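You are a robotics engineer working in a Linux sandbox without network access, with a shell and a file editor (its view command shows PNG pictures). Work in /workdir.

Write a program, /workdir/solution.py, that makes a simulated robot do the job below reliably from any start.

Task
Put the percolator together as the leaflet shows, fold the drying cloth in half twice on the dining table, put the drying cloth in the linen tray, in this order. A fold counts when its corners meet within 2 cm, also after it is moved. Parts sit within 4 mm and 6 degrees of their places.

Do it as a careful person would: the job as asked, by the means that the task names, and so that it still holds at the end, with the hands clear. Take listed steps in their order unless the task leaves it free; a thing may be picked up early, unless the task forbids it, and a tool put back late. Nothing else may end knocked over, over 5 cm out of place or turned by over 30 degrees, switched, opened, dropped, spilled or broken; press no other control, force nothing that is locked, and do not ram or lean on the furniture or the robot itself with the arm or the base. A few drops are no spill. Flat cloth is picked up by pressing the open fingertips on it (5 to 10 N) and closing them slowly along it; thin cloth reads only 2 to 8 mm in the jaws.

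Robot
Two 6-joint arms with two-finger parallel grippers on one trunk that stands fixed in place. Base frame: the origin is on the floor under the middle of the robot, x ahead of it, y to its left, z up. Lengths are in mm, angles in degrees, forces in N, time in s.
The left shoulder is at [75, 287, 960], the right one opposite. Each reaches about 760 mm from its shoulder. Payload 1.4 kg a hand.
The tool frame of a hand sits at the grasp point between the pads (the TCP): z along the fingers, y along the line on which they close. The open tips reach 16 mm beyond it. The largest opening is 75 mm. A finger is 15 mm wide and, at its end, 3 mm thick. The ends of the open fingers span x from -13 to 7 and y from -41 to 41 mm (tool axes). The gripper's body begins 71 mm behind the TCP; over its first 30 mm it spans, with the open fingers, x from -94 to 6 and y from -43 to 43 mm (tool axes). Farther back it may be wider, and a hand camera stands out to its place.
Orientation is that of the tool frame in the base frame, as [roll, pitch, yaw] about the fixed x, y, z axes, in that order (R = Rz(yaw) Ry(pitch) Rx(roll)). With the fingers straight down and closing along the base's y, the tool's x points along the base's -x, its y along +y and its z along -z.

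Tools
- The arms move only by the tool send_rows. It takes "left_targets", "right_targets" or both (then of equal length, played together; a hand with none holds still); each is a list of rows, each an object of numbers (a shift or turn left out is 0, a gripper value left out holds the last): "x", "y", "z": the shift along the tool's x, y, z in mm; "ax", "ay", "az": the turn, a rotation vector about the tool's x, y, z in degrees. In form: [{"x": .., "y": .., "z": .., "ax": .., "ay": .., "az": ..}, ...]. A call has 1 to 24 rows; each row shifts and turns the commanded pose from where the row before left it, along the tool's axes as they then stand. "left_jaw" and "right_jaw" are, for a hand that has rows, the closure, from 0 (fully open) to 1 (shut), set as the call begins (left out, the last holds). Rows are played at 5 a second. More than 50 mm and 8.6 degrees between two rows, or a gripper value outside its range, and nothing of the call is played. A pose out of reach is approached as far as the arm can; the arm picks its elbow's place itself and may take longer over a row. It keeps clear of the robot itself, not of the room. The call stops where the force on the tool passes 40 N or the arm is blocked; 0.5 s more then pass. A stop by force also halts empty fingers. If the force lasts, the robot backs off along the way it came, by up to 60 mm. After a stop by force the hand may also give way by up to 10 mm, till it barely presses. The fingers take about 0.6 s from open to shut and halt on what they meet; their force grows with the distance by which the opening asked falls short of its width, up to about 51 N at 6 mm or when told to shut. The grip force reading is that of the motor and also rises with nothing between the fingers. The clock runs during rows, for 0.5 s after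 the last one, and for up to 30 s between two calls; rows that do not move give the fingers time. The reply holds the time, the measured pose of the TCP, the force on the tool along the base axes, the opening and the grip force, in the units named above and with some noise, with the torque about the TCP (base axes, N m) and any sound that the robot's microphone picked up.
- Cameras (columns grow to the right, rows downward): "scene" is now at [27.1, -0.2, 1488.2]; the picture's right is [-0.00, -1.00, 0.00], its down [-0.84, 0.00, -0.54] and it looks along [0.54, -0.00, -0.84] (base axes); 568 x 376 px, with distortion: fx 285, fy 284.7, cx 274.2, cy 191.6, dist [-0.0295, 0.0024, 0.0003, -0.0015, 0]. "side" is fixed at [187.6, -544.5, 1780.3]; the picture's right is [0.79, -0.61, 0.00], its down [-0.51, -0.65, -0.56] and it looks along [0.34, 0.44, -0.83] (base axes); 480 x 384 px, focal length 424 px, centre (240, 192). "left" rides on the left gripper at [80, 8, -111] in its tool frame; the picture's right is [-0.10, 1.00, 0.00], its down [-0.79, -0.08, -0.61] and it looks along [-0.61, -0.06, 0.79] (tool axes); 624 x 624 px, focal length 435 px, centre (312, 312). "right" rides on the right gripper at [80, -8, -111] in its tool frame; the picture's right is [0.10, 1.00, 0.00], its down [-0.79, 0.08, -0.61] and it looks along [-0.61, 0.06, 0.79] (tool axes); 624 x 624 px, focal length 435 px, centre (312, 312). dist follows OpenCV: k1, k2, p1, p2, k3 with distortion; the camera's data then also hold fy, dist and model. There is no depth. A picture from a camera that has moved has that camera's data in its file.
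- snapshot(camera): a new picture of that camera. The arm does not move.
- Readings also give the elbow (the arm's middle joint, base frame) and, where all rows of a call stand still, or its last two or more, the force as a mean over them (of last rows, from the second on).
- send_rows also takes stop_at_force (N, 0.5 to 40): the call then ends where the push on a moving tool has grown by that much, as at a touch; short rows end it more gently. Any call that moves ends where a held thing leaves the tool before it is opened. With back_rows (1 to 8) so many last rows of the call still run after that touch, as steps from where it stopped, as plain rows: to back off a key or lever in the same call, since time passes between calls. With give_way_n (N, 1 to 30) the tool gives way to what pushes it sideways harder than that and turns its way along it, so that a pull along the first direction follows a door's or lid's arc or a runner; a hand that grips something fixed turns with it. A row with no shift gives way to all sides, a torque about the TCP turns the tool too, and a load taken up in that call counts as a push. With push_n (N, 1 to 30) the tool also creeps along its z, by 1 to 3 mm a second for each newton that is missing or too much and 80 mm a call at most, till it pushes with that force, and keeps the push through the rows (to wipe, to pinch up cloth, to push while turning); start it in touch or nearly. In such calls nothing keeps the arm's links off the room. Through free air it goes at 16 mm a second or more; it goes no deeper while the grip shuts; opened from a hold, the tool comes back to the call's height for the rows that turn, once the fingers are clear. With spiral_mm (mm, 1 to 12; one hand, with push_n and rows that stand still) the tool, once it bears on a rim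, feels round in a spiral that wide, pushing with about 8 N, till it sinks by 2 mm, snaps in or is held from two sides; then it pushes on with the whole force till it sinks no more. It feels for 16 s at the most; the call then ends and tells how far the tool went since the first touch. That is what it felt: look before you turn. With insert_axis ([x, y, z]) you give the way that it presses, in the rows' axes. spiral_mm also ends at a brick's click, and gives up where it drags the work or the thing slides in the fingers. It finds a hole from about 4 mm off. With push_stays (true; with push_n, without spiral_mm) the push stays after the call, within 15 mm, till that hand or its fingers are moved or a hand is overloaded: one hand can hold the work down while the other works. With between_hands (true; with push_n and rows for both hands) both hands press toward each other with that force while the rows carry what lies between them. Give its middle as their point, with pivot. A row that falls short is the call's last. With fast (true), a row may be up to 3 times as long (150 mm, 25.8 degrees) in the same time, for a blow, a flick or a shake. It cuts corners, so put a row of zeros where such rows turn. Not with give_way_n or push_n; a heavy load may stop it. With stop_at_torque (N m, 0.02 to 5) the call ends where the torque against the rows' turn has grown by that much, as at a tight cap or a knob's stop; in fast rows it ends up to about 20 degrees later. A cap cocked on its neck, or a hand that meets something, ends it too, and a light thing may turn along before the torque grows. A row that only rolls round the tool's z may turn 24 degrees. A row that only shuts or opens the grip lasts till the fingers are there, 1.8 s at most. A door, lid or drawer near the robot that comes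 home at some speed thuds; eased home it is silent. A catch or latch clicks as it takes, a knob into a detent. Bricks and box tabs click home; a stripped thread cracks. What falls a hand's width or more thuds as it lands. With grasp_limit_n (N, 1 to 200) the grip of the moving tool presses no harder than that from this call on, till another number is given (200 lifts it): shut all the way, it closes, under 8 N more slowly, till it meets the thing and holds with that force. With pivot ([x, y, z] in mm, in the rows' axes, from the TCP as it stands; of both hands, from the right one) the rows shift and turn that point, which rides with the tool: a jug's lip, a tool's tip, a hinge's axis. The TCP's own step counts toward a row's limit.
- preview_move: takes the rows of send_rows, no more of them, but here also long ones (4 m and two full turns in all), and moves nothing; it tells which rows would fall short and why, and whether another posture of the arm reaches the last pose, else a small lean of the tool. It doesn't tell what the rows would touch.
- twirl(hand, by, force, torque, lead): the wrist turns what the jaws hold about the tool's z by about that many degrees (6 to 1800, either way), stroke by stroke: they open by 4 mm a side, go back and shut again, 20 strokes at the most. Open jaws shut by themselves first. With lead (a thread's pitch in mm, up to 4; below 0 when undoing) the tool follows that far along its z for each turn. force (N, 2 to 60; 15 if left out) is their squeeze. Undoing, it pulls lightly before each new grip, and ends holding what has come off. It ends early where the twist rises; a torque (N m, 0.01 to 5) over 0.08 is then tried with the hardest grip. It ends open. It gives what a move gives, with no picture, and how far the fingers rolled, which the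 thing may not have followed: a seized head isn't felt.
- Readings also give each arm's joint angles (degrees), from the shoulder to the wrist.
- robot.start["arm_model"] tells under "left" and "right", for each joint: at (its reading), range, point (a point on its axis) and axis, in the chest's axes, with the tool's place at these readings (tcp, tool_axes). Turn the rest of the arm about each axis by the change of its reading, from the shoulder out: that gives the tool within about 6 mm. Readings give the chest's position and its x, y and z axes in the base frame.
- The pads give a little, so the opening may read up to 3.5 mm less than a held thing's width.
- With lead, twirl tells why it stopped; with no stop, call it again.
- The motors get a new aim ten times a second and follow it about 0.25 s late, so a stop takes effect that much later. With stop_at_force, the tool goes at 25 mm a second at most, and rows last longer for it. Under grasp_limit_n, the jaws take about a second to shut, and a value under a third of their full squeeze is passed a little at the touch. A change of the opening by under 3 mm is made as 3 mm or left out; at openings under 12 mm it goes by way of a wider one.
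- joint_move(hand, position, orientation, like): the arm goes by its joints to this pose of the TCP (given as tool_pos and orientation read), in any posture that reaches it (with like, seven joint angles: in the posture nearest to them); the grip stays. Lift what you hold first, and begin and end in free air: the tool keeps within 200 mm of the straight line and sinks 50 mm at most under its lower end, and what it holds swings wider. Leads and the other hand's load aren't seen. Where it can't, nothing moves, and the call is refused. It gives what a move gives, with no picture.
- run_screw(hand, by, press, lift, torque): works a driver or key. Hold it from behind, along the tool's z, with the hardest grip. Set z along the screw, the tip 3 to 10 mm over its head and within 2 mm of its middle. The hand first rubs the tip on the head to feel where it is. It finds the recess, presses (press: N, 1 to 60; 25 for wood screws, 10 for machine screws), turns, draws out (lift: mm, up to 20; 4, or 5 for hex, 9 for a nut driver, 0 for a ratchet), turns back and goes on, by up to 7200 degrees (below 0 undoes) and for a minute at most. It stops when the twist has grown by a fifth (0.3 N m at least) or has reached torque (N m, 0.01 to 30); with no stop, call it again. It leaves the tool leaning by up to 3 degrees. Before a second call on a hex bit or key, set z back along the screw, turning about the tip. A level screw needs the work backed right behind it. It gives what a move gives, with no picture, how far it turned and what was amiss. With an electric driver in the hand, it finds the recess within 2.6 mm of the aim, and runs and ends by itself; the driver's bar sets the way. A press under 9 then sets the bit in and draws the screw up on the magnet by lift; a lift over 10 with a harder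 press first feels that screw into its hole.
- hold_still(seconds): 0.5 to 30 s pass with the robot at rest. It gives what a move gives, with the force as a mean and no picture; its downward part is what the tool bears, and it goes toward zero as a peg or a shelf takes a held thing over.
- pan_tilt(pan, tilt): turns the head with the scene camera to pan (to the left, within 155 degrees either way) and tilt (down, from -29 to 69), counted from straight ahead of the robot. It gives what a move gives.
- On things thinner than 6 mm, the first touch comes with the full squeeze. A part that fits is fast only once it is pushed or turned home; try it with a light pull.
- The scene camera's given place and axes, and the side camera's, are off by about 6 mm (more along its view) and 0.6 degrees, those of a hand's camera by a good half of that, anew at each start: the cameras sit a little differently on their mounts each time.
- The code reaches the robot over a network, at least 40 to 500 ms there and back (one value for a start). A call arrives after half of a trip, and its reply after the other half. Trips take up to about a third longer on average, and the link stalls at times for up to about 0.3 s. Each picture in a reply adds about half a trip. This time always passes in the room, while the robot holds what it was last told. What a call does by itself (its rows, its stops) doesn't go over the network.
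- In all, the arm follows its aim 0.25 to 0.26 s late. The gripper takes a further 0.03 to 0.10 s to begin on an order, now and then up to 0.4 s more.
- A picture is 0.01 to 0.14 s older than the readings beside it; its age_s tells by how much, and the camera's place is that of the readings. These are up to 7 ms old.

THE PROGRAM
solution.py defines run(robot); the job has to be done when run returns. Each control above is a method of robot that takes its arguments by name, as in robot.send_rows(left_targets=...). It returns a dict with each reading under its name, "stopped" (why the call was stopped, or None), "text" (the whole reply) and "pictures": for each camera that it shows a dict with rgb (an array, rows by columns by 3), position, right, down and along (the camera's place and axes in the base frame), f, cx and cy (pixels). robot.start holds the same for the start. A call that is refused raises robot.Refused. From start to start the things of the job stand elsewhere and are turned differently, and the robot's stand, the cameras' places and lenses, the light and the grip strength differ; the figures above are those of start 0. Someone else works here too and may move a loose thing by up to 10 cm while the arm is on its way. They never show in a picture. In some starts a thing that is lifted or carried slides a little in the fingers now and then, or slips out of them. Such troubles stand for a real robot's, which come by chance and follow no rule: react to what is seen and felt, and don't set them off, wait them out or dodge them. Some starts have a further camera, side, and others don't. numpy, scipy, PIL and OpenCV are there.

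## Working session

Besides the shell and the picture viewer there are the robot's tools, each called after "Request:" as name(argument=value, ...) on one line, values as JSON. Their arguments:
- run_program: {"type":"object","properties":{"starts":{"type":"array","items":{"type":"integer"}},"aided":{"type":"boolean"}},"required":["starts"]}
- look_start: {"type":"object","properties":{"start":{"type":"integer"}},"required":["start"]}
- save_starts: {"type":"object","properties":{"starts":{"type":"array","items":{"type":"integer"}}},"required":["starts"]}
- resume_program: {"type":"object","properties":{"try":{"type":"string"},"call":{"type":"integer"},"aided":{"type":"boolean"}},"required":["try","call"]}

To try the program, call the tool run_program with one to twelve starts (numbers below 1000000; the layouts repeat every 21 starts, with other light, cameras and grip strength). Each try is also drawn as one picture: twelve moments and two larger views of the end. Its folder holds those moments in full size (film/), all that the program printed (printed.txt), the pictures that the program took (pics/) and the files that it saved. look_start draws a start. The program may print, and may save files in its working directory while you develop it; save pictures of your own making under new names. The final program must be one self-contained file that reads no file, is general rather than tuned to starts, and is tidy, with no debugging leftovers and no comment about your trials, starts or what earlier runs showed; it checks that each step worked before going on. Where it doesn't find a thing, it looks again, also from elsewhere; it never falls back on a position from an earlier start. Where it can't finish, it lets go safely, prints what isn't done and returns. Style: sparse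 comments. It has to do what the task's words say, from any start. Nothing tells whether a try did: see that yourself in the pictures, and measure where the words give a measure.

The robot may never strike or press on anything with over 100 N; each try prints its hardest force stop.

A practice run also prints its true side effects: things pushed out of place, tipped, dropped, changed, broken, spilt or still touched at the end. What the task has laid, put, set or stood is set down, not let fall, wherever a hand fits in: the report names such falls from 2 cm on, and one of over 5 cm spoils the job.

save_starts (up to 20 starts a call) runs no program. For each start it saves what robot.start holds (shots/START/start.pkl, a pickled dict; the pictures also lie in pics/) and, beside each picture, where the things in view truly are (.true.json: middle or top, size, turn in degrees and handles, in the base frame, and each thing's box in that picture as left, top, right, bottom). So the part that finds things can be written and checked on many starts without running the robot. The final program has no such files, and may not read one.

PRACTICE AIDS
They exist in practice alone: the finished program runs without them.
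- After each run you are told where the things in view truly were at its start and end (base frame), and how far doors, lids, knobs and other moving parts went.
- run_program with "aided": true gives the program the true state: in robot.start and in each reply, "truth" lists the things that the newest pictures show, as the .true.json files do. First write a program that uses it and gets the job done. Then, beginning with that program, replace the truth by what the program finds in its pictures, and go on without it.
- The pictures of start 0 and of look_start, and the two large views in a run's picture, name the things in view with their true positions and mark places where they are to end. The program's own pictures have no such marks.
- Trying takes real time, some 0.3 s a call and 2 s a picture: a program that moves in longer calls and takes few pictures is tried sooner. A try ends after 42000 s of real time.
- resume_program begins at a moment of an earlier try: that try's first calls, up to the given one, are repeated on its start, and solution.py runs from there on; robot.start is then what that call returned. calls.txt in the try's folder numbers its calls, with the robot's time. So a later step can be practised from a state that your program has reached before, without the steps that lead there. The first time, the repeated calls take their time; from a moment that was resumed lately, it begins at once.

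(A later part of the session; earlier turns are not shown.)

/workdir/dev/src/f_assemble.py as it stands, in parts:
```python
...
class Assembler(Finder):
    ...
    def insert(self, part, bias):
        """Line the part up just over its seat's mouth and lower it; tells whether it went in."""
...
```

```bash
cd /workdir && cat dev/src/f_assemble.py
```

```text
# Per part: the height of the fingertips on it and its width there; the heights of its foot over the table where it
# meets what takes it and where it is seated; what takes it, and its play there.
Step = namedtuple("Step", "grip width entry seat taker play")
STEPS = {
    "stem": Step(106.0, 9.6, 115.0, 4.0, "pot", 1.7),
    "spring": Step(6.0, 17.2, 135.0, 55.0, "stem", 0.7),
    "cup": Step(27.0, 58.0, 135.0, 75.0, "stem", 0.35),
    "plate": Step(5.5, 22.0, 135.0, 115.0, "stem", 0.35),
    "lid": Step(35.0, 29.0, 115.0, 108.0, "pot", 1.2),
    "knob": Step(10.5, 29.7, 153.6, 145.4, "lid", 0.5),
}
PITCHES = np.arange(0.0, 61.0, 5.0)
SWINGS = np.arange(-100.0, 101.0, 10.0)
RIM_GAP = 46.0


def grip_place(name, foot, R):
    return foot + (STEPS[name].grip + 0.35 * jaw_gap(STEPS[name].width) * np.abs(R[..., 2:, 1])) * UP - 15 * R[..., 2]


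def rim_place(spot, R, distance):
    """The TCP's place on its way to an upturned plate: first down, then level, so that one finger goes under the rim."""
    back, rise = (np.interp(distance, [0, 16, 42], values) for values in ([6, 32, 32], [24.5, 24.5, 65]))
    return spot + rise * UP - back * level(heading(R[..., 2])) - 16 * R[..., 2]


def jaw_gap(width):
    return min(width + 20, 75)


def unrest(fall, tilt):
    """What it costs to let go of a toppled part at this tilt: upright is best, on its side will do."""
    return np.minimum(25 * np.square(tilt / fall.safe), 70 + 25 * np.square((np.abs(tilt) - fall.rests[0]) / fall.safe))


def least_unrest(fall, leans):
    """The same for the best pitch of a hand that leans by so much against the part's axis."""
    return unrest(fall, leans[..., None] - np.arange(-35, 51, 5)).min(-1)


def held_pitch(part):
    return np.abs(PITCHES - np.arccos(-part.frame[2, 2]) / DEG).argmin()


class Assembler(Finder):
    """Stacks the parts in the pot with the right hand."""

    def effort(self, p, R, width, wanted, skip=(), table=4):
        """What it costs the right arm to pass through poses that follow each other along the first axis."""
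        arm = self.right
        q, miss = arm.solve(p, R)
        gap = self.room.clearance(arm, q, width, skip, load=False, table=table).min(0)
        cramped = np.maximum(6 - np.minimum(q - arm.limits[0], arm.limits[1] - q).min((0, -1)) / DEG, 0)
        stretched = np.interp(q[..., 2].min(0) / DEG, [14, 22, 28, 45], [80, 16, 4, 0])
        return 40 * np.square(np.maximum(1 - gap / wanted, 0)) + 100 * (gap < 2) + 200 * (miss.max(0) > 0.5) + 1.5 * cramped + stretched

    def stances(self, name, foot, lifts, width, wanted, skip, lean=0.0):
        """For every pitch: the cost and the tool axes of the best stance to hold a part on a plumb line over foot."""
        yaws = heading(foot - self.right.base) + SWINGS
        R = rot(level(yaws) * lean * DEG) @ facing(yaws, PITCHES[:, None])
        p = grip_place(name, foot + np.reshape(lifts, (-1, 1, 1, 1)) * UP, R)
        cost = self.effort(p, R, width, wanted, skip, 20) + 0.05 * np.abs(SWINGS) + 0.4 * abs(lean)
        return cost.min(1), R[np.arange(len(PITCHES)), cost.argmin(1)]

    def pick_stances(self, part, foot, leans=(0,)):
        skip = self.stack() + [part] if foot[2] > TABLE + 20 else [part]
        costs, axes = (np.array(column) for column in zip(*(
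            self.stances(part.name, foot, (0, 15, 40), jaw_gap(STEPS[part.name].width), 14, skip, lean) for lean in leans)))
        return costs.min(0), axes[costs.argmin(0), np.arange(len(PITCHES))]

    def fit_stances(self, part):
        _, width, entry, seat, _, _ = STEPS[part.name]
        lifts = (seat + 12 * (part.name == "spring"), entry, max(entry, 135) + 22)
        return self.stances(part.name, self.parts["pot"].at(), lifts, width + 5, 6, [part] + [p for p in self.stack() if p.seated])

    def plan(self, part):
        """Tool axes for taking the part and for putting it, and the spot for a change of grip where one is needed."""
        pick_cost, pick_R = self.pick_stances(part, part.at(), (0, -12, 12, -24, 24) if part.name == "spring" else (0,))
        fit_cost, fit_R = self.fit_stances(part)
        fit_cost = fit_cost + 0.25 * np.abs(PITCHES - 10)
        k = (pick_cost + fit_cost).argmin()
        best = pick_cost[k] + fit_cost[k] - 20, pick_R[k], fit_R[k], None
        LOG("plan", PITCHES[k], pick_cost[k], fit_cost[k])  #D
        if pick_cost[k] + fit_cost[k] > (pick_cost + 0.1 * PITCHES).min() + fit_cost.min() + 20:
            for spot in self.free_spots(part):
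                spot_cost, spot_R = self.pick_stances(part, spot)
                costs = pick_cost + spot_cost + 0.1 * PITCHES + (spot_cost + fit_cost).min()
                k = costs.argmin()
                if costs[k] < best[0]:
                    best = costs[k], pick_R[k], spot_R[k], spot
                    LOG("plan staged", PITCHES[k], pick_cost[k], spot_cost[k], costs[k], spot)  #D
        if best[0] > 190:
            raise Trouble(f"the {part.name} is out of reach")
        return best[1:]

    def free_spots(self, part, count=8):
        """Bare spots of the table, between the places where things have stood."""
        spots = np.array([a + t * (b - a) for a, b in itertools.permutations(self.first_places, 2) for t in (0, 0.2, 0.4)])
        cloth = np.vstack([self.scene.cloth()[::5], [0, 0, 0]])
        room = np.minimum(self.room.distance(spots + 15 * UP, [part]), norm(spots[:, None] - cloth).min(1) + 30)
        merit = np.minimum(room - part.shape.radius, 70) - 0.3 * np.abs(norm((spots - self.right.base)[:, :2]) - 430).clip(70)
        merit[room < part.shape.radius + 25] = -np.inf
        for _ in range(count):
            if merit.max() > -np.inf:
                spot = spots[merit.argmax()]
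                merit[norm(spots - spot) < 35] = -np.inf
                yield spot

    def sight(self, part):
        """Look at a part that is about to be taken, which must still be where it was."""
        before = part.at()
        part.loosen(1.5)
        self.scan(self.view("right"), part)
        part.sure = part.sure and norm(part.at() - before) < 15
        if not part.sure:
            raise Trouble(f"the {part.name} is not where it was")

    def grasp(self, part, R, opening, width, place, **options):
        """Come at a part by the places that a function gives for each distance from it, and shut the jaws on it."""
        arm = self.right
        self.jaws(arm, opening)
        self.travel(arm, place(42), R)
        for distance in (16, 0):
            self.sight(part)
            if self.glide(arm, place(distance), R, 12, **options):
                part.sure = False
                raise Trouble(f"the hand met something on its way to the {part.name}")
        self.sight(part)
        self.settle(arm, place(0), R, **options)
        LOG("miss", (arm.pose()[0] - place(0)) @ rot(UP * heading(R[:, 1]) * DEG - UP * np.pi / 2))  #D
        if norm(arm.pose()[0] - place(0)) > 8:
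            raise Trouble(f"the hand does not get to the {part.name}")
        self.jaws(arm, 0, rest=8, grasp_limit_n=25)
        LOG("width", arm.width, self.reply["right_grip_force"])  #D
        if not max(width - 4.5, 1) < arm.width < width + 2:
            part.sure = False
            raise Trouble(f"the jaws missed the {part.name}")

    def pick(self, part, R, width, place, **options):
        arm = self.right
        self.grasp(part, R, jaw_gap(width), width, place, **options)
        part.attach(arm)
        arm.load = part
        self.nudge(arm, 30 * UP, step=12)
        self.check(part, first=True)

    def check(self, part, first=False):
        """Measure how the part sits in the hand; tells whether the pot is where it was."""
        arm, belief = self.right, self.belief
        if arm.width < STEPS[part.name].width - 6:
            raise Trouble(f"the {part.name} slipped out")
        view, saved = self.view("right"), belief.save()
        tilts = np.array([0.7, 1] if part.name in ("spring", "knob") else [1.5, 3]) * DEG
        for slid, spread in enumerate(([1 if first else 0.5, 0.7, 0.8, *tilts], [1.5, 1, 5, *(3 * tilts)])):
            belief.reset(part.name, part.hold, spread)
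            match, hold = track(view, [part], self.covers(view))[part.name], belief[part.name].copy()
            belief.restore(saved)
            belief.reset(part.name, hold, np.zeros(5))
            if match is None or match > 0.6:
                break
        if (first or slid) and (match or 0) > MATCH:
            if slid: LOG("SLID", part.hold, hold)  #D
            part.hold = hold
        matches = self.follow_stack(view)
        SHOW(self, view, self.stack() + [part], dict(matches, **{part.name: match}))  #D
        LOG("   off", *self.offset(part), "tilt", part.pose()[1][:2, 2] / DEG, "F", arm.force[2], "hand", hold[:3], hold[3:] / DEG)  #D
        return (matches["pot"] or 0) > MATCH

    def follow_stack(self, view):
        """Fit the pot and the parts in it, which may have shifted within their play."""
        for spread in (0.3, 4.0):
            self.belief.loosen(["pot"], [spread, spread, 0, 0, 0])
            for part in (part for part in self.stack() if part.seated):
                step, shift = STEPS[part.name], 0.7 * self.belief[part.name][:2]
                part.put(np.r_[shift, step.seat - (STEPS[step.taker].seat if step.taker in STEPS else 0)], step.play, part.carrier)
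            matches = self.follow(view, self.stack())
            if matches["pot"] is None or matches["pot"] > MATCH:
                break
        return matches

    def goal(self, part, height):
        """Where on the axis of what takes this part its foot would be at this height over the table."""
        p, R = self.parts[STEPS[part.name].taker].pose()
        return p + R[:, 2] * (TABLE + height - p[2])

    def offset(self, part):
        foot = part.at()
        return (foot - self.goal(part, foot[2] - TABLE))[:2], foot[2] - TABLE

    def steer(self, part, place, hop=True, **options):
        """Bring the held part's foot to a place, upright. A hop leaves the joints' friction alike each time."""
        (foot, R), (tool, tool_R) = part.pose(), self.right.pose()
        turn = np.cross(R[:, 2], UP)
        turn *= hop and norm(turn) > 0.8 * DEG
        via = [7 * UP + 3 * tool_R[:, 1], 3 * UP, 1 * UP] if hop else []
        return self.nudge(self.right, place + rot(turn) @ (tool - foot) - tool, turn, 12, via, rest=2, **options)

    def insert(self, part, bias):
        """Line the part up just over its seat's mouth and lower it; tells whether it went in."""
        entry, arm = STEPS[part.name].entry, self.right
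        for k in range(6):
            self.steer(part, self.goal(part, entry + 2.5 + 3 * (k == 0)) + bias)
            self.check(part)
            offset, height = self.offset(part)
            if norm(offset - bias[:2]) < (0.4 if part.name == "knob" else 0.7) and height < entry + 6:
                break
        self.nudge(arm, (entry - 7 - height) * UP, step=2.5, rest=2)
        self.check(part)
        return self.offset(part)[1] < entry - 3.5

    def lower(self, part, seat):
        """Lower the held part till it bears; gives the height that it has reached."""
        height, stalls = self.offset(part)[1], 0
        while height > seat + 0.3 and stalls < 2:
            target = max(seat - 2.5, height - 25)
            centred = part.name in ("stem", "cup", "lid") and seat > 0 and height < 118 and not stalls
            place = self.parts["pot"].at() if centred else part.at()
            self.steer(part, np.r_[place[:2], TABLE + target], hop=False, stop_at_force=12)
            self.check(part)
            height, before = self.offset(part)[1], height
            stalls += before - height < 1 or height < seat + 1.5
        return height

    def centre(self, cup):
        """By its tube, the cup draws the stem to the middle of the pot."""
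        self.lower(cup, STEPS["cup"].seat + 11)
        for _ in range(4):
            shift = (self.parts["pot"].at() - cup.at()) * [1, 1, 0]
            if norm(shift) > 1.2:
                self.nudge(self.right, shift, rest=2)
                self.check(cup)

    def let_go(self, part, rise):
        self.jaws(self.right, min(STEPS[part.name].width + 7, 75), rest=5)
        self.right.load = None
        part.put(part.at() * [1, 1, 0] + TABLE * UP, 1.5)
        self.nudge(self.right, rise * UP, step=15)

    def set_down(self, part, spot, R):
        arm = self.right
        self.travel(arm, grip_place(part.name, spot + 25 * UP, R), R)
        self.check(part)
        self.steer(part, spot + 12 * UP)
        self.lower(part, 0.0)
        self.let_go(part, 42)

    def fit(self, part, R):
        arm, entry, seat = self.right, STEPS[part.name].entry, STEPS[part.name].seat
        for attempt in range(3):
            height = entry + 22 if part.name == "stem" else max(entry, 135) + 22
            self.travel(arm, grip_place(part.name, self.parts["pot"].at(height - 6 * attempt), R), R)
            if self.check(part):
                break
            LOG("POT LOST")  #D
            self.locate(self.parts["pot"])
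            cost, R = (column[held_pitch(part)] for column in self.fit_stances(part))
            if cost > 60 or attempt == 2:
                raise Trouble("the pot is not where it was")
        ahead, aside = np.cross(R[:, 1], UP), R[:, 1]
        for x, y in ((0, 0), (0, 0), (1, 0), (-1, 0), (0, 1), (0, -1), (2, 0), (-2, 0), (1, 1), (-1, -1), (1, -1), (-1, 1), (3, 0), (-3, 0)):
            LOG("try", x, y)  #D
            if self.insert(part, (0.7 if part.name == "knob" else 1.3) * (x * ahead + y * aside)):
                if part.name == "cup":
                    self.centre(part)
                if self.lower(part, seat + 13 * (part.name == "spring")) < seat + (18 if part.name == "spring" else 3):
                    self.let_go(part, max(entry - seat + 25, 40))
                    return self.confirm(part)
            self.nudge(arm, (entry + 3 - self.offset(part)[1] + np.clip(arm.p[2] - arm.aim[0][2], 0, 20)) * UP, step=12)
            self.check(part)
        raise Trouble(f"the {part.name} does not go in")

    def confirm(self, part, fallen=False):
        """Look whether a part that was let go is on its seat."""
        part.put(np.zeros(3), 1, self.parts[STEPS[part.name].taker])
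        for swing in (None, 30, -30):
            view = self.view("right") if swing is None else self.lookout(self.right, part.at(), swing, 130)
            matches = self.follow_stack(view)
            SHOW(self, view, self.stack(), matches)  #D
            if (matches[part.name] or 0) > MATCH or not (fallen or self.in_plain_sight(view, part)):
                return
        part.put(part.at() * [1, 1, 0] + TABLE * UP, 20)
        part.known = part.sure = False
        raise Trouble(f"the {part.name} has not stayed in its place")

    def take_toppled(self, part):
        """Take a toppled part across its axis, leaning toward its foot so that the hand can turn it upright."""
        fall, p = FALLS[part.name], part.spot()
        swing = (heading(part.pose()[1][:, 2]) - heading(p - self.right.base) + 90) % 180 - 90
        self.search(self.lookout(self.right, p, swing, 140), part)
        if not part.toppled:
            raise Trouble(f"the {part.name} is standing after all")
        rolls, leans = grid(np.arange(0, 360, 15), np.arange(-180, 180, 5)).reshape(-1, 2).T
        R = part.pose()[1] @ facing(rolls, leans)
        downward = (R[:, 2, 2] < -0.45) & (np.abs(R[:, 2, 1]) < 0.55)
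        R, leans = R[downward], leans[downward]
        effort = self.effort(part.at(fall.grip) - np.reshape([11, 27, 53], (3, 1, 1)) * R[..., 2], R, jaw_gap(fall.width), 6)
        k = (effort + 20 * np.abs(R[:, 2, 1]) + least_unrest(fall, leans)).argmin()
        LOG("toppled", "swing", swing, "effort", effort[k], "lean", leans[k], "roll", np.arcsin(R[k, 2, 1]) / DEG)  #D
        if effort[k] > 300:
            raise Trouble(f"the toppled {part.name} is out of reach")
        self.pick(part, R[k], fall.width, lambda back: part.at(fall.grip) - (11 + back) * R[k, :, 2], stop_at_force=12)

    def stand_up(self, part):
        """Set a toppled part down as near upright as the hand allows, or else on its side where it can be taken better."""
        arm, fall, choices = self.right, FALLS[part.name], []
        pitches, (tool, tool_R) = np.arange(-40.0, 71.0, 5.0), arm.pose()
        axis, behind = part.pose()[1][:, 2] @ tool_R, (tool - part.at(fall.grip)) @ tool_R
        tilts = pitches - np.arctan2(-axis[0], -axis[2]) / DEG
        again = (np.abs(tilts[:, None]) > 45) * least_unrest(fall, pitches - np.sign(tilts[:, None]) * fall.rests[0])
        for spot in self.free_spots(part, 6):
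            R = facing(heading(spot - arm.base) + SWINGS[:, None], pitches)
            p = spot + part.shape.depth(np.cos(tilts * DEG), fall.grip)[:, None] * UP + R @ behind
            effort = self.effort(p + np.reshape([0, 30], (2, 1, 1, 1)) * UP, R, jaw_gap(fall.width), 8)
            cost = effort + unrest(fall, tilts) + 0.5 * (effort[:, None] + again).min(-1)
            k = np.unravel_index(cost.argmin(), cost.shape)
            choices.append((cost[k], spot, p[k], R[k]))
            LOG("  spot", spot[:2], cost[k], effort[k], "swing", SWINGS[k[0]], "pitch", pitches[k[1]], "tilt", tilts[k[1]])  #D
        cost, spot, p, R = min(choices, key=lambda choice: choice[0], default=[np.inf] * 4)
        if cost > 200:
            raise Trouble(f"there is no room to set the {part.name} down")
        LOG("stand up", cost, spot, "tilt", np.arccos(R[2] @ axis) / DEG)  #D
        self.travel(arm, p + 25 * UP, R)
        self.check(part)
        if not self.glide(arm, p + 6 * UP, R, 10):
            self.settle(arm, p, R, within=1.5, stop_at_force=8)
        self.jaws(arm, jaw_gap(fall.width), rest=6)
        arm.load, part.sure = None, False
        part.put(spot, 10)
        self.nudge(arm, -45 * R[:, 2], step=15)

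    def rim_stance(self, spot, spin, skip):
        """The cost and the tool axes of the best stance in which the jaws, one over the other, meet a plate at this spot."""
        R = facing(heading(spot - self.right.base) + SWINGS, 60, spin)
        cost = self.effort(np.array([rim_place(spot, R, distance) for distance in (0, 16, 42)]), R, RIM_GAP, 10, skip, 20)
        return cost.min(), R[(cost + 0.05 * np.abs(SWINGS)).argmin()]

    def turn_over(self, part):
        """Pinch the upturned plate's rim by its faces, roll the hand over and lay the plate down again."""
        arm, choices = self.right, []
        for spin in (-90, 90):
            take_cost, take_R = self.rim_stance(part.spot(), spin, [part])
            for spot in self.free_spots(part, 5):
                put_cost, put_R = self.rim_stance(spot, -spin, [part])
                choices.append((take_cost + put_cost, take_R, put_R, spot))
        cost, take_R, put_R, spot = min(choices, key=lambda choice: choice[0], default=[np.inf] * 4)
        LOG("toppled plate", [round(c[0]) for c in choices], spot, heading(take_R[:, 2]), heading(put_R[:, 2]))  #D
        if cost > 190:
            raise Trouble(f"the upturned {part.name} is out of reach")
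        self.grasp(part, take_R, RIM_GAP, FALLS[part.name].width, lambda back: rim_place(part.spot(), take_R, back), stop_at_force=12)
        part.clamp(arm)
        arm.load = part
        self.nudge(arm, 45 * UP, step=12)
        self.travel(arm, rim_place(spot, put_R, 0) + 30 * UP, put_R)
        self.settle(arm, rim_place(spot, put_R, 0), put_R, within=1.5, stop_at_force=8)
        for width in (18, 32, RIM_GAP):
            self.jaws(arm, width, rest=2)
        arm.load, part.sure = None, False
        part.put(spot, 10)
        for distance in (16, 42):
            self.glide(arm, rim_place(spot, put_R, distance), put_R, 10)

    def mount(self, part):
        """Take a part to its seat, or to a spot where it can be taken better."""
        for thing in (self.parts["pot"], part):
            if not thing.sure:
                self.locate(thing)
        if part.toppled and part.name == "plate":
            return self.turn_over(part)
        if part.toppled:
            self.take_toppled(part)
            return self.stand_up(part)
        pick_R, put_R, spot = self.plan(part)
        self.pick(part, pick_R, STEPS[part.name].width, lambda lift: grip_place(part.name, part.at() + lift * UP, pick_R))
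        if PAR("drop", "") and part.name in PAR("drop", ""): DROP(self, part)  #D
        if spot is None:
            self.fit(part, put_R)
        else:
            self.set_down(part, spot, put_R)

    def recover(self, part):
        """After a mishap: rise clear, and end with an empty hand."""
        arm = self.right
        arm.doubt()
        part.upset = part.upset or bool(arm.load) or not part.known
        slipped = arm.load and arm.width < STEPS[part.name].width - 6
        if slipped:
            arm.load, part.sure = None, False
            part.put(part.at() * [1, 1, 0] + TABLE * UP, 20)
        elif not arm.load:
            self.jaws(arm, max(arm.width, jaw_gap(STEPS[part.name].width)))
        self.nudge(arm, np.clip(TABLE + 180 - arm.pose()[0][2], 10, 110) * UP, step=15)
        if slipped:
            self.jaws(arm, 75)
            if norm(part.at() - self.parts["pot"].at()) < 15:
                with contextlib.suppress(Trouble):
                    self.confirm(part, fallen=True)
        if arm.load and part.toppled:
            self.stand_up(part)
        elif arm.load:
            self.locate(self.parts["pot"])
            k = held_pitch(part)
            choices = [(cost[k], R[k], spot) for spot in self.free_spots(part, 4) for cost, R in [self.pick_stances(part, spot)]]
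            if choices:
                _, R, spot = min(choices, key=lambda choice: choice[0])
                self.set_down(part, spot, R)

    def assemble(self):
        for part in (self.parts[name] for name in STEPS):
            for _ in range(10):
                if not part.seated:
                    KEEP(self, part.name)  #D
                    try:
                        self.mount(part)
                    except Trouble as trouble:
                        LOG("TROUBLE", trouble)  #D
                        self.recover(part)
            if not part.seated:
                raise Trouble(f"the {part.name} is not in its place")
            LOG("SEATED", part.name, part.at() - self.parts["pot"].at(), TRUE(part.name, "pot"))  #D
```

```bash
cd /workdir && cat dev/src/e_find.py dev/src/d_drive.py
```

```text
BY_SIZE = ("pot", "lid", "cup", "plate", "stem", "knob", "spring")
SPOTS = grid(np.arange(190, 860, 4), np.arange(-660, 240, 4), [TABLE]).reshape(-1, 3)


class Finder(Driver):
    """Finds the things on the table, and finds them again when they have been moved."""

    def __init__(self, robot):
        super().__init__(robot)
        self.scene, self.pot_votes, self.first_places = None, np.zeros(36), []

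    def survey(self):
        for arm in self.arms.values():
            self.park(arm)
            self.calibrate(arm)
        self.overview()
        for name in BY_SIZE:
            if not self.parts[name].sure:
                self.locate(self.parts[name])
        self.first_places = [part.at() for part in self.parts.values()]
        track(self.scene, self.loose(), self.covers(self.scene))
        self.find_furniture(self.scene)

    def overview(self):
        self.park(self.right)
        self.scene = self.view("scene")
        self.find_furniture(self.scene)
        for part in self.loose():
            if not part.sure:
                self.search(self.scene, part)
        self.vote_on_pot(self.scene)
        SHOW(self, self.scene, self.loose(), {})  #D

    def loose(self):
        return [self.parts[name] for name in BY_SIZE if not self.parts[name].carrier]

    def stack(self):
        return [self.parts[name] for name in BY_SIZE if self.parts[name].seated or name == "pot"]

    def find_furniture(self, view):
        """Find the leaflet and the tray; tells whether the tray was seen."""
        darkness = -np.clip(view.tints()[..., 2], -1.2, 0.3)
        foot, yaw, score = self.sweep(view, darkness, Leaflet.marks(), (480, 820), (-300, 400), range(-20, 21, 10), 0.1)
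        LOG("leaflet", foot, yaw, score)  #D
        if score > 0.7:
            self.room.leaflet = Leaflet(foot, yaw)
        return self.find_tray(view)

    def find_tray(self, view):
        tints, tray = view.tints(), self.room.tray
        warmth = np.clip(-tints[..., 0] - tints[..., 1], -0.05, 0.5)
        place, yaw, score = self.sweep(view, warmth, tray.marks(), (280, 740), (100, 760), range(-90, 90, 10), 0.05)
        LOG("tray", place, yaw, score, place - tray.pose()[0])  #D
        if score > 0.45:
            tray.put(place, yaw, 8)
            match = track(view, [tray], [])
            LOG("tray fit", match, self.belief["tray"], TRUE("tray"))  #D
        return score > 0.45

    def tray_has_moved(self):
        """Follow the tray if its edges are gone from their place and clearly show nearby."""
        view, tray, before = self.view("scene"), self.room.tray, self.belief.save()
        place, old = tray.at(0, 0, 0), track(view, [tray], [], lock=False)["tray"] or 0
        LOG("tray stays", old)  #D
        if old < 0.3 and self.find_tray(view) and 20 < norm(tray.at(0, 0, 0) - place) < 120:
            if (track(view, [tray], [])["tray"] or 0) > 0.55:
                return True
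        self.belief.restore(before)
        return False

    @staticmethod
    def sweep(view, tone, marks, xs, ys, yaws, floor):
        """The place and yaw at which the marks fit best, coarsely and then finely."""
        xs, ys = np.arange(*xs, 12), np.arange(*ys, 12)
        for blur in (2.0, 1.5):
            tries, smooth = grid(xs, ys, [TABLE]).reshape(-1, 3), cv2.GaussianBlur(tone, (0, 0), blur)
            scores = np.array([view.match(smooth, marks, tries, yaw, floor) for yaw in yaws])
            k, i = np.unravel_index(scores.argmax(), scores.shape)
            place, yaw = tries[i], yaws[k]
            xs, ys, yaws = place[0] + np.arange(-15, 16, 3), place[1] + np.arange(-15, 16, 3), yaw + np.arange(-8, 9, 2)
        return place, yaw, scores.max()

    @staticmethod
    def colour_fits(view, part, places, rests=((0, 0),)):
        tone = view.likeness(part.name) - view.likeness("table")
        return [view.match(tone, part.shape.marks(*rest), places, heading(places - view.pose()[0]), 0.8) for rest in rests]

    def follow(self, view, parts):
        """Fit these parts to a picture. Once the lid hides the pot, it speaks for it."""
        lid = self.parts["lid"]
        covered = lid.seated and lid.carrier in parts
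        matches = track(view, [lid] * covered + [part for part in parts if not (covered and part is lid)], self.covers(view))
        if covered and (matches["lid"] or 0) > (matches["pot"] or 0):
            matches["pot"] = matches["lid"]
        return matches

    def proposals(self, view, part):
        """Where a picture shows a part's colour: the score, the place and the rest for each, the best first."""
        eye, pixels = view.pose()[0], view.project(SPOTS + part.shape.height / 4 * UP)
        glow = cv2.dilate(view.likeness(part.name) * view.free(), None, iterations=4)
        coloured = view.shows(pixels) & (sample(glow, pixels.reshape(2, -1, 2)).ravel() > 0.4)
        places, behind = SPOTS[coloured], view.cast(pixels[coloured])
        others = [cover for cover in self.covers(view) if cover not in (self.stack() if part.name == "pot" else [part])]
        for other in others:
            free = ~other.hides(behind, eye)
            if other in self.room.standing():
                free &= norm((places - other.at())[:, :2]) > other.shape.radius + part.shape.radius * (not part.upset) - 8
            elif other is self.room.leaflet:
                free &= other.distance(places) > -4
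            places, behind = places[free], behind[free]
        rests, found = part.rests() if len(places) else {}, []
        for rest, scores in zip(rests, self.colour_fits(view, part, places, rests)):
            for _ in range(2 if rest[0] else 4):
                place, score = places[scores.argmax()], scores.max()
                if score > (0.5 - 0.1 * bool(rest[0]) if view.arm else 0.3):
                    scores[norm(places - place) < part.shape.radius + 12] = 0
                    found.append((score, place, rest))
        return sorted(found, key=lambda proposal: -proposal[0])

    def search(self, view, part):
        """Look for a part anywhere in a picture: its colour proposes places, its edges decide."""
        eye, before, best = view.pose()[0], (self.belief.save(), dict(vars(part))), (0, None)
        for score, place, (tilt, turn) in self.proposals(view, part):
            if tilt:
                part.lay(place, heading(place - eye) + turn, tilt, 40)
            else:
                part.put(place, 40)
            middle = part.at(part.shape.height / 2)
            sight = view.motion(middle[None])[0] @ (part.twist() - view.twist()) / (2 + part.shape.height / (8 if tilt else 40))
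            self.belief.update(self.belief.save(), sight * norm(middle - eye) / view.f, np.zeros(2))
            match = self.follow(view, [part])[part.name] or 0
            if tilt and match > MATCH:
                part.loosen(3)
                match = self.follow(view, [part])[part.name] or 0
            merit = match + score
            if part.upset:
                edges = len(Outline(view, part, self.covers(view)).points)
                merit += (match - 0.4) * (2 + edges / 20) - 0.4 * part.rests()[tilt, turn]
            if match > PAR("show", 0.55) or not tilt: LOG("    candidate", part.name, place[:2], score, match, *([tilt, turn, merit, part.pose()[1][:, 2]] if part.upset else []))  #D
            if match > 0.62 and merit > best[0] and (not tilt or self.in_plain_sight(view, part)):
                best = merit, (self.belief.save(), dict(vars(part)))
            self.belief.restore(before[0])
        belief, state = best[1] or before
        self.belief.restore(belief)
        vars(part).update(state)
        if best[0]:
            part.loosen(1)
            part.sure = bool(view.arm)
            LOG("found", part.name, view.name, part.at(), *(["AXIS", part.pose()[1][:, 2], TRUE(part.name)] if part.upset else []))  #D
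            if part.name == "pot":
                self.pot_votes *= 0
        return bool(best[0])

    def vote_on_pot(self, view):
        """Which way spout and handle stand out, from all pictures so far."""
        pot, eye = self.parts["pot"], view.pose()[0]
        if pot.known:
            wings = polyline([(66, 0, 45), (76, 0, 62), (76, 0, 92)], 6)
            points = np.vstack([wings, wings * [-1, 1, 1]]) @ rot(np.outer(np.arange(36) * 5 * DEG, UP)).swapaxes(-1, -2) + pot.at()
            pixels = view.project(points)
            counted = view.shows(pixels) & (sample(view.free(), pixels) > 0.9)
            for part in self.room.standing():
                counted[counted] = ~part.hides(view.cast(pixels[counted]), eye)
            tone = cv2.dilate(np.maximum(view.likeness("pot"), view.tints()[..., 2] < -1.2), None)
            self.pot_votes += ((sample(tone, pixels) - 0.4) * counted).sum(1)
            self.room.pot_yaw = 5.0 * self.pot_votes.argmax()

    def scan(self, view, wanted=None):
        """Fit all loose parts to a hand's picture, and search it for those that are not where they were."""
        parts = [part for part in self.loose() if part.sure]
        for part in parts:
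            part.loosen(0.4)
        matches = self.follow(view, parts)
        for part in self.loose():
            match = matches.get(part.name)
            if match is not None and match < MATCH and self.in_plain_sight(view, part):
                LOG("DOUBT", part.name, match)  #D
                part.sure = False
            if (not part.sure or part is wanted and (match or 0) < MATCH) and self.search(view, part):
                matches[part.name] = 1.0
        for part in self.loose():
            if part.known and not part.sure and part.name not in matches:
                before, match = self.belief.save(), self.follow(view, [part])[part.name] or 0
                part.sure = match > 0.75 and self.colour_fits(view, part, part.at()[None])[0][0] > 0.2
                if part.sure:
                    matches[part.name] = match
                else:
                    self.belief.restore(before)
        SHOW(self, view, self.loose(), matches)  #D
        if (matches.get("pot") or 0) > MATCH:
            self.vote_on_pot(view)
        return matches

    def in_plain_sight(self, view, part):
        points, eye = part.shape.marks()[0][:48] @ part.pose()[1].T + part.at(), view.pose()[0]
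        rays = points + np.multiply.outer(np.arange(0, 150, 4), unit(eye - points))
        seen = view.shows(view.project(points)) & (self.room.wings(rays).min(0) > 2)
        for cover in self.covers(view):
            if cover is not part:
                seen[seen] = ~cover.hides(points[seen], eye)
        return seen.mean() > 0.7

    def lookout(self, arm, target, swing=0.0, height=185.0):
        """A picture from where this hand's camera has a clear view of the target."""
        swings, pitches = grid(np.arange(-60, 61, 15), np.arange(-14, 56, 8)).reshape(-1, 2).T
        R = facing(heading(target - arm.base) + swings, pitches)
        p = target + height * R[..., 2] / R[:, 2:, 2]
        q, miss = arm.solve(p, R)
        cost = (np.abs(swings - swing) + np.abs(pitches - 10) + 1000 * (miss > 1)
                + 10 * np.maximum(35 - self.room.clearance(arm, q), 0))
        rim = target + 12 * level(np.arange(0, 360, 90)) + 4 * UP
        for part in self.room.standing():
            if norm((part.at() - target)[:2]) > 25:
                cost += [150 * part.hides(rim, eye).mean() for eye in p + R @ arm.mount[0]]
        self.travel(arm, p[cost.argmin()], R[cost.argmin()])
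        return self.view(arm.side)

    def hunt(self, part):
        """Spots to look at for a part, and from which side: where it was, where its colour shows, all round the pot."""
        pot, seen = self.parts["pot"], []
        for fresh in (False, True):
            if fresh:
                self.overview()
            for swing in (0, 45, -45) if part.known else ():
                yield part.spot(), swing
            part.known = part is pot and part.known
        for score, place, _ in self.proposals(self.scene, part):
            if score > 0.4 and len(seen) < 3 and all(norm(place - other) > 70 for other in seen):
                seen.append(place)
                yield place, 0
        part.upset = True
        middle = pot.at() if pot.known else self.right.base * [0, 1, 0] + [450, 0, TABLE]
        for yaw, swing in ((0, 45), (-40, -45), (40, 45), (-100, 0), (180, 0), (110, 0)):
            yield middle + 150 * level(yaw), swing
        for place in seen:
            yield place, -30

    def locate(self, part):
        """Make sure of where a part stands, looking from more and more places."""
        part.sure = False
        for spot, swing in self.hunt(part):
            self.scan(self.lookout(self.right, spot, swing), part)
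            if part.sure:
                return
        raise Trouble(f"the {part.name} was not found")


def between(start, goal, step, turn=7.5, count=1):
    """Poses along the straight way to the goal, at most a step and a turn apart."""
    swing = rotvec(goal[1] @ start[1].T)
    count = max(count, int(max(norm(goal[0] - start[0]) / step, norm(swing) / DEG / turn)) + 1)
    return [(start[0] + (goal[0] - start[0]) * k / count, rot(swing * k / count) @ start[1]) for k in range(1, count + 1)]


class Driver:
    """Moves the arms in true coordinates and takes the pictures."""

    def __init__(self, robot):
        self.robot, self.belief = robot, Belief()
        self.room = Room(self.belief)
        self.room.arms = self.arms = {side: Arm(side, robot.start, self.belief) for side in ("left", "right")}
        self.left, self.right, self.parts = self.arms["left"], self.arms["right"], self.room.parts
        self.cloth = Cloth("cloth", self.belief)
        self.fingers = {side: Fingers(arm) for side, arm in self.arms.items()}

    def take(self, reply, moved=()):
        cut_short = reply["stopped"] or "short" in reply["text"]
        for arm in self.arms.values():
            arm.read(reply)
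            if cut_short and arm in moved:
                arm.aim = arm.p, arm.R
        self.reply = reply; _LOG[2] += 1  #D
        if "short" in reply["text"]: LOG("SHORT", " | ".join(l for l in reply["text"].splitlines() if "short" in l)[:600])  #D
        if reply["stopped"]: LOG("STOP", reply["stopped"])  #D
        LOG("   t", reply["time"], *[(a.side[0], a.pose()[0].round(1), (a.p - a.aim[0]).round(1), a.force, a.width) for a in moved], level=2)  #D
        return reply["stopped"]

    def play(self, paths, rest=1, **options):
        """Send the arms through these poses, given as the readings count; says why they stopped, if they did."""
        count, rows = max(map(len, paths.values())) + rest, {}
        for arm, path in paths.items():
            path = [arm.aim] + list(path)
            path += path[-1:] * (count + 1 - len(path))
            rows[arm] = [(dict(zip(("x", "y", "z", "ax", "ay", "az"),
                                   map(float, np.r_[(b[0] - a[0]) @ a[1], rotvec(a[1].T @ b[1]) / DEG]))), b)
                         for a, b in zip(path, path[1:])]
        for k in range(0, count, 24):
            for arm in rows:
                arm.aim = rows[arm][k:k + 24][-1][1]
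            targets = {arm.side + "_targets": [row for row, _ in rows[arm][k:k + 24]] for arm in rows}
            stopped = self.take(self.robot.send_rows(**targets, **options), rows)
            if stopped:
                return stopped
        return None

    def glide(self, arm, p, R, step=30.0, **options):
        """Straight to a true pose."""
        return self.play({arm: between(arm.aim, arm.reading_for(p, R), step)}, **options)

    def nudge(self, arm, shift, turn=np.zeros(3), step=20.0, via=(), **options):
        """Shift the commanded pose, by way of points given from the end."""
        end, R, path = arm.aim[0] + shift, rot(turn) @ arm.aim[1], [arm.aim]
        for offset in [*via, 0]:
            path += between(path[-1], (end + offset, R), step)
        return self.play({arm: path[1:]}, **options)

    def settle(self, arm, p, R, within=1.0, tries=4, **options):
        for _ in range(tries):
            now_p, now_R = arm.pose()
            turn = rotvec(R @ now_R.T)
            if norm(p - now_p) < within and norm(turn) < within * DEG or self.nudge(arm, p - now_p, turn, **options):
                return

    def travel(self, arm, p, R, lever=200.0):
        """To a true pose by a clear way."""
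        qs = self.room.route(arm, arm.solve(p, R, lever)[0])
        poses, path, step = list(zip(*arm.chain(qs)[:2])), [arm.aim], 32 if arm.load else 45
        for pose, after in zip(poses, poses[1:] + [None]):
            if after is None or len(between(path[-1], after, step)) > 1:
                path += between(path[-1], pose, step + 3, 8.3)
        stopped = self.play({arm: path[1:]}, rest=2)
        if stopped:
            raise Trouble(f"the {arm.side} arm was stopped on its way: {stopped}")
        if norm(arm.aim[0] - arm.p) > 7 or norm(rotvec(arm.aim[1] @ arm.R.T)) > 2.5 * DEG:
            LOG("RESYNC", arm.aim[0] - arm.p, rotvec(arm.aim[1] @ arm.R.T) / DEG)  #D
            arm.aim = arm.p, arm.R

    def park(self, arm):
        p = np.array([190, -520 * arm.mirror, 1020.0])
        if norm(arm.pose()[0] - p) > 30:
            self.travel(arm, p, facing(-55 * arm.mirror, 5))

    def jaws(self, arm, width, rest=3, **options):
        return self.play({arm: []}, rest, **{arm.side + "_jaw": float(np.clip(1 - width / 75, 0, 1))}, **options)

    def view(self, camera):
        reply = self.robot.snapshot(camera=camera)
        NOTE(reply); STATE(self, camera, reply["pictures"][camera])  #D
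        return View(reply["pictures"][camera], camera, self.belief, self.arms.get(camera))

    def covers(self, view):
        things = [part for part in self.parts.values() if part.known] + [self.room.leaflet, self.fingers.get(view.name)]
        return [thing for thing in things if thing]

    def calibrate(self, arm):
        """Find how the hand's camera sits, from its own fingers."""
        for width in (75, 24, 48):
            self.jaws(arm, width, rest=5)
            view = self.view(arm.side)
            match = track(view, [self.fingers[arm.side]], [])
            LOG("calibrate", arm.side, match, self.belief[arm.side + " mount"])  #D
```

```bash
cd /workdir && cat dev/src/c_room.py; cat dev/x36.py; cat dev/queue.json; cat par.sh sm.sh ev.sh
```

```text
def box_distance(points, middle, half, yaw=0.0):
    beyond = np.abs((points - middle) @ rot(UP * yaw * DEG)) - half
    return norm(np.maximum(beyond, 0)) + np.minimum(beyond.max(-1), 0)


def hand_balls(arm, width):
    """Balls (x, y, z, radius) that outline a hand in its tool frame."""
    balls = []
    for z, side in itertools.product(np.r_[16:-50:-4, -57, -63, -69], (-1, 1)):
        thick, far = (np.interp(z, Fingers.DEPTHS, v) for v in (Fingers.THICKNESS, Fingers.FAR_SIDE))
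        corners = [(5.4, thick), (far, 0), (far, thick)] + [(5.4, 0), (far / 3, thick), (far / 1.5, thick)] * int(z % 12 == 4 or z < -50)
        balls += [(x, side * (width / 2 + y), z, 0) for x, y in corners]
    balls += [(x, y, -76, 10) for x in (-86, -65, -44, -23, -2) for y in (-36, -12, 12, 36)]
    balls += [(x, y, -102, 16) for x in (-80, -44, -8) for y in (-30, 30)]
    balls += [(-44, 0, -125, 36), (-44, 0, -165, 36), (5, 0, -130, 13), (30, 0, -130, 13), (55, 0, -130, 13)]
    return np.array(balls + [(87, -9 * arm.mirror, -123, 20)])


class Room:
    """What stands about, for keeping the arms clear of it."""

    def __init__(self, belief):
        self.parts = {name: Part(name, belief) for name in SHAPES}
        self.arms = {}
        self.pot_yaw, self.leaflet, self.tray = 0.0, None, Tray("tray", belief)

    def standing(self):
        return [part for part in self.parts.values() if part.known and not isinstance(part.carrier, Arm)]

    def wings(self, points):
        """From these points to the pot's spout and handle."""
        x, y, z = np.moveaxis((points - self.parts["pot"].at()) @ rot(UP * self.pot_yaw * DEG), -1, 0)
        beyond = np.hypot(np.maximum(np.abs(x) - 85, 0), np.maximum(np.abs(z - 68) - 39, 0))
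        return np.hypot(np.hypot(beyond, np.maximum(52 - np.abs(x), 0)), y) - 8 + 1000 * (not self.parts["pot"].known)

    def distance(self, points, skip=()):
        """From these points to the nearest thing other than the table."""
        gaps = [box_distance(points, [0, 0, 600], [162, 470, 268]), self.wings(points)]
        for part in self.standing():
            if part not in skip:
                p, R = part.pose()
                gaps.append(part.shape.distance((points - p) @ R))
        if self.leaflet:
            gaps.append(self.leaflet.distance(points))
        if self.tray.known and self.tray not in skip:
            p, R = self.tray.pose()
            gaps.append(box_distance(points, p, np.r_[Tray.HALF, Tray.HEIGHT], heading(R[:, 0])))
        return np.min(gaps, 0)

    def balls(self, arm, q, width=None, load=True):
        """Centres and radii of the balls that outline an arm and its load, for a batch of joint angles."""
        p, R, axes, joints = arm.true_chain(q)
        balls = hand_balls(arm, arm.width if width is None else width)
        if load and arm.load:
            (tool_p, tool_R), (load_p, load_R) = arm.pose(), arm.load.pose()
            skin = np.array([r * level(yaw) + z * UP for r, z in arm.load.shape.section if z == 0 or r > 20
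                             for yaw in range(0, 360, 45)])
            balls = np.vstack([balls, np.c_[(skin @ load_R.T + load_p - tool_p) @ tool_R, np.zeros(len(skin))]])
        links = np.concatenate([joints[..., 3:5, :], joints[..., 4:5, :] - 25 * axes[..., 4:5, :] * arm.mirror,
                                (joints[..., 2:3, :] + 2 * joints[..., 3:4, :]) / 3], -2)
        centres = np.concatenate([balls[:, :3] @ R.swapaxes(-1, -2) + p[..., None, :], links], -2)
        return centres, np.r_[balls[:, 3], 45, 38, 38, 42]

    def clearance(self, arm, q, width=None, skip=(), load=True, table=0.0):
        """Least gap between an arm and all else; the fingers' gap to the table counts as greater by `table`."""
        centres, radii = self.balls(arm, q, width, load)
        gaps = np.minimum(self.distance(centres, skip), centres[..., 2] - TABLE + table * (radii == 0)) - radii
        gaps = np.minimum(gaps, norm((centres - arm.base)[..., :2]) - radii - 32 + np.maximum(centres[..., 2] - 1050, 0))
        other = self.arms["left" if arm.side == "right" else "right"]
        theirs, their_radii = self.balls(other, other.q)
        big, their_big = radii > 15, their_radii > 15
        apart = norm(centres[..., big, None, :] - theirs[their_big]) - radii[big, None] - their_radii[their_big]
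        return np.minimum(gaps.min(-1), apart.min((-1, -2)) - 25)

    def route(self, arm, goal, margin=20.0):
        """Joint angles from here to the goal, by way of raised poses where the direct way is not clear."""
        ends, stops = np.array([arm.q, goal]), []
        for q in ends:
            p, R = arm.true_chain(q)[:2]
            inward = unit((arm.base - p) * [1, 1, 0])
            shifts = [up * UP + back * inward for up in (30, 70, 120, 180, 250) for back in (0, 50, 120)]
            stops.append([q] + list(arm.solve(p + np.array(shifts), R, lever=25)[0]))
        allowed = np.minimum(self.clearance(arm, ends) - 0.5, margin)
        tips, known = arm.true_chain(ends)[0], {}

        def leg(a, b):
            if (a, b) not in known:
                first, last = stops[a[0]][a[1]], stops[b[0]][b[1]]
                qs = np.linspace(first, last, int(np.abs(last - first).max() / 0.03) + 2)
                away = norm(arm.true_chain(qs)[0][:, None] - tips)
                wanted = np.minimum((allowed + 0.25 * np.maximum(away - 25, 0)).min(1), margin)
                known[a, b] = (self.clearance(arm, qs) - wanted).min(), qs
            return known[a, b]

        places = [arm.true_chain(np.array(qs))[0] for qs in stops]
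        # A load goes straight up to its height before it goes sideways.
        slant = bool(arm.load) * 3 * (norm((places[0] - tips[0])[:, :2]) + np.maximum(tips[1, 2] - places[0][:, 2], 0))
        ways = sorted(itertools.product(range(len(stops[0])), repeat=2), key=lambda w: slant[w[0]] + norm(
            np.diff([tips[0], places[0][w[0]], places[1][w[1]], tips[1]], axis=0)).sum())
        best = -np.inf, None
        for i, j in ways:
            legs, worst = [((0, 0), (0, i)), ((1, j), (1, 0)), ((0, i), (1, j))], np.inf
            for a, b in legs:
                worst = min(worst, leg(a, b)[0]) if worst > best[0] else worst
            if worst > best[0]:
                best = worst, np.vstack([leg(*legs[k])[1] for k in (0, 2, 1)])
            if worst >= 0:
                break
        LOG("route", i, j, round(best[0], 1), allowed)  #D
        if best[0] < -0.8 * margin:
            raise Trouble(f"no clear way for the {arm.side} arm")
        return best[1]


def checkpoint(robot,cls):
    import glob,re
    for f in sorted(glob.glob('/workdir/runs/*/k*.pkl'))[::-1]:
        if int(f.split('/')[3][:3])<95: break
        try: j=AGAIN(cls,robot,f)
        except Exception: continue
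        if max(norm(a.p-robot.start[a.side+'_tool_pos']) for a in j.arms.values())<0.6:
            LOG('FROM',f); NEXTPAR(robot,re.search(r'start(\d+)',f)[1]); return j,f.split('_')[-1][:-4]
    raise Exception('no checkpoint')
def run(robot):
    j,name=checkpoint(robot,Job)
    try:
        if name in STEPS: j.assemble()
        if name in STEPS or name in('assembled','flat'): j.fold()
        if name=='turned': Job.turn=lambda s:None; j.fold_again()
        if name=='scooped': j.carry()
        else: j.stow()
    except Trouble as e: print('GAVE UP',e); LOG('GAVE UP',e)
{"*": [{}]}#!/bin/bash
rm -rf /workdir/dev/taken; mkdir /workdir/dev/taken; python3 -c "
import json,sys; json.dump(eval(sys.argv[1]),open('/workdir/dev/queue.json','w'))" "$1"
#!/bin/bash
# one line per run: cloth numbers
for d in "$@"; do echo -n "$(basename $d): "; grep -E "^flanks|^held|^gap|^  at|^  grip|GAVE|TROUBLE|SHORT|STOP|CORNERS [0-9]+ (turned|folded|lifted|RESULT)" $d/log.txt | sed -E 's/CORNERS [0-9]+ //; s/spread //; s/ O \[[^]]*\]//; s/ L \[.*//; s/ 43 .*//; s/, / /g; s/SHORT (left|right).*\(row [0-9]+: /SHORT \1 /; s/\(1 is.*short by//; s/; the commanded.*//; s/stopped in row [0-9]+//; s/(turned) [0-9]+ rel \[(\[[^]]*\]).*/\1 \2/; s/^(held \[[^]]*\] [0-9.]+).*/\1/; s/^  at ([0-9.]+).*/at \1/; s/^(gap [-0-9.]+).*/\1/; s/(lifted [0-9]+).*/\1/; s/([0-9][0-9])\.[0-9]*/\1/g; s/  */ /g; s/\[ /[/g; s/ \]/]/g' | tr '\n' '|' | cut -c1-${W:-600}; echo; done
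#!/bin/bash
# events of the given run dirs
for d in "$@"; do echo "== $d"; grep -E "TROUBLE|SLID|DOUBT|STOP|SHORT|RESYNC|GAVE|SEATED|staged|^try|${X:-zzzz}" runs/$d/log.txt | grep -v "^try 0 0" | cut -c1-${W:-130} | uniq -c | sed 's/^ *1 //' ; done
```

```bash
cd /workdir/dev && cp -r src src_124 && cat > /tmp/e.py <<'EOF'
import re,sys
sys.path.insert(0,'/workdir/dev')
from ed import *
import inspect
print(inspect.getsource(sub)); print(inspect.getsource(cut))
EOF
python3 /tmp/e.py; grep -n "PAR(" src/*.py | grep -v "#D$"
```

```text
def sub(p,a,b):
    p='/workdir/dev/src/'+p if '/' not in p else p
    s=open(p).read(); assert s.count(a)==1,(p,a,s.count(a)); open(p,'w').write(s.replace(a,b))

def cut(p,a,z,b):
    """replace from the start of a up to (not including) z"""
    p='/workdir/dev/src/'+p if '/' not in p else p
    s=open(p).read(); assert s.count(a)==1,(p,a,s.count(a)); i=s.index(a); k=s.index(z,i+1) if z else len(s); open(p,'w').write(s[:i]+b+s[k:])

src/g_fold.py:135:        holds = {arm: ((arm.tip() - middle) @ axes[:, 1] - PAR("pull", 3) * arm.mirror, axes.T @ arm.pose()[1]) for arm in hands}
src/g_fold.py:186:        hang, place = (left.tip(), left.pose()[1]), left.tip() + [0, PAR("cy", -54), -84]
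src/g_fold.py:217:        goal = self.lay(corner + axes @ [PAR("ax", -3.5), PAR("ay", -1), 0], axes, held,
src/g_fold.py:219:                         ([-112, 65, 50], 28, 45, [0, 20, 42], 35, 22), ([-112, 45, 22], 28, 45, [0, 0, PAR("rz", 18)], 35, 22)])
src/g_fold.py:269:        edge, yaw = corner + axes @ [-PAR("b", 35), length, 0], heading(axes[:, 1]) - 180
src/g_fold.py:281:        pin = edge + axes @ [PAR("pb", -25), -PAR("pa", 92), 24], facing(70, 45, -90)
src/g_fold.py:286:        self.press([right], 16, PAR("pin", 6))
src/g_fold.py:288:            depth = PAR("d", 44) + extra
src/g_fold.py:290:            for k, reached in enumerate(np.linspace(4, depth, PAR("n", 5))):
src/g_fold.py:294:            if overlap > PAR("least", 30):
src/g_fold.py:296:                    self.reach({left: lower_tip(depth - 4 + PAR("creep", 0.25) * (55 - width), PAR("rise", 0.55) * (55 - width) - 5, 0, width)}, 30,
src/g_fold.py:320:        self.reach({arm: (self.in_tray(PAR("u2", -15), -110, 100, 0, 0)[0], facing(heading(arm.pose()[1][:, 2]), 50, -90))})
src/g_fold.py:336:            self.reach({arm: self.in_tray(PAR("u", -52) - width / 2, PAR("v", 54), height, PAR("yaw", 4), pitch)}, 10, left_jaw=1 - width / 75)
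```

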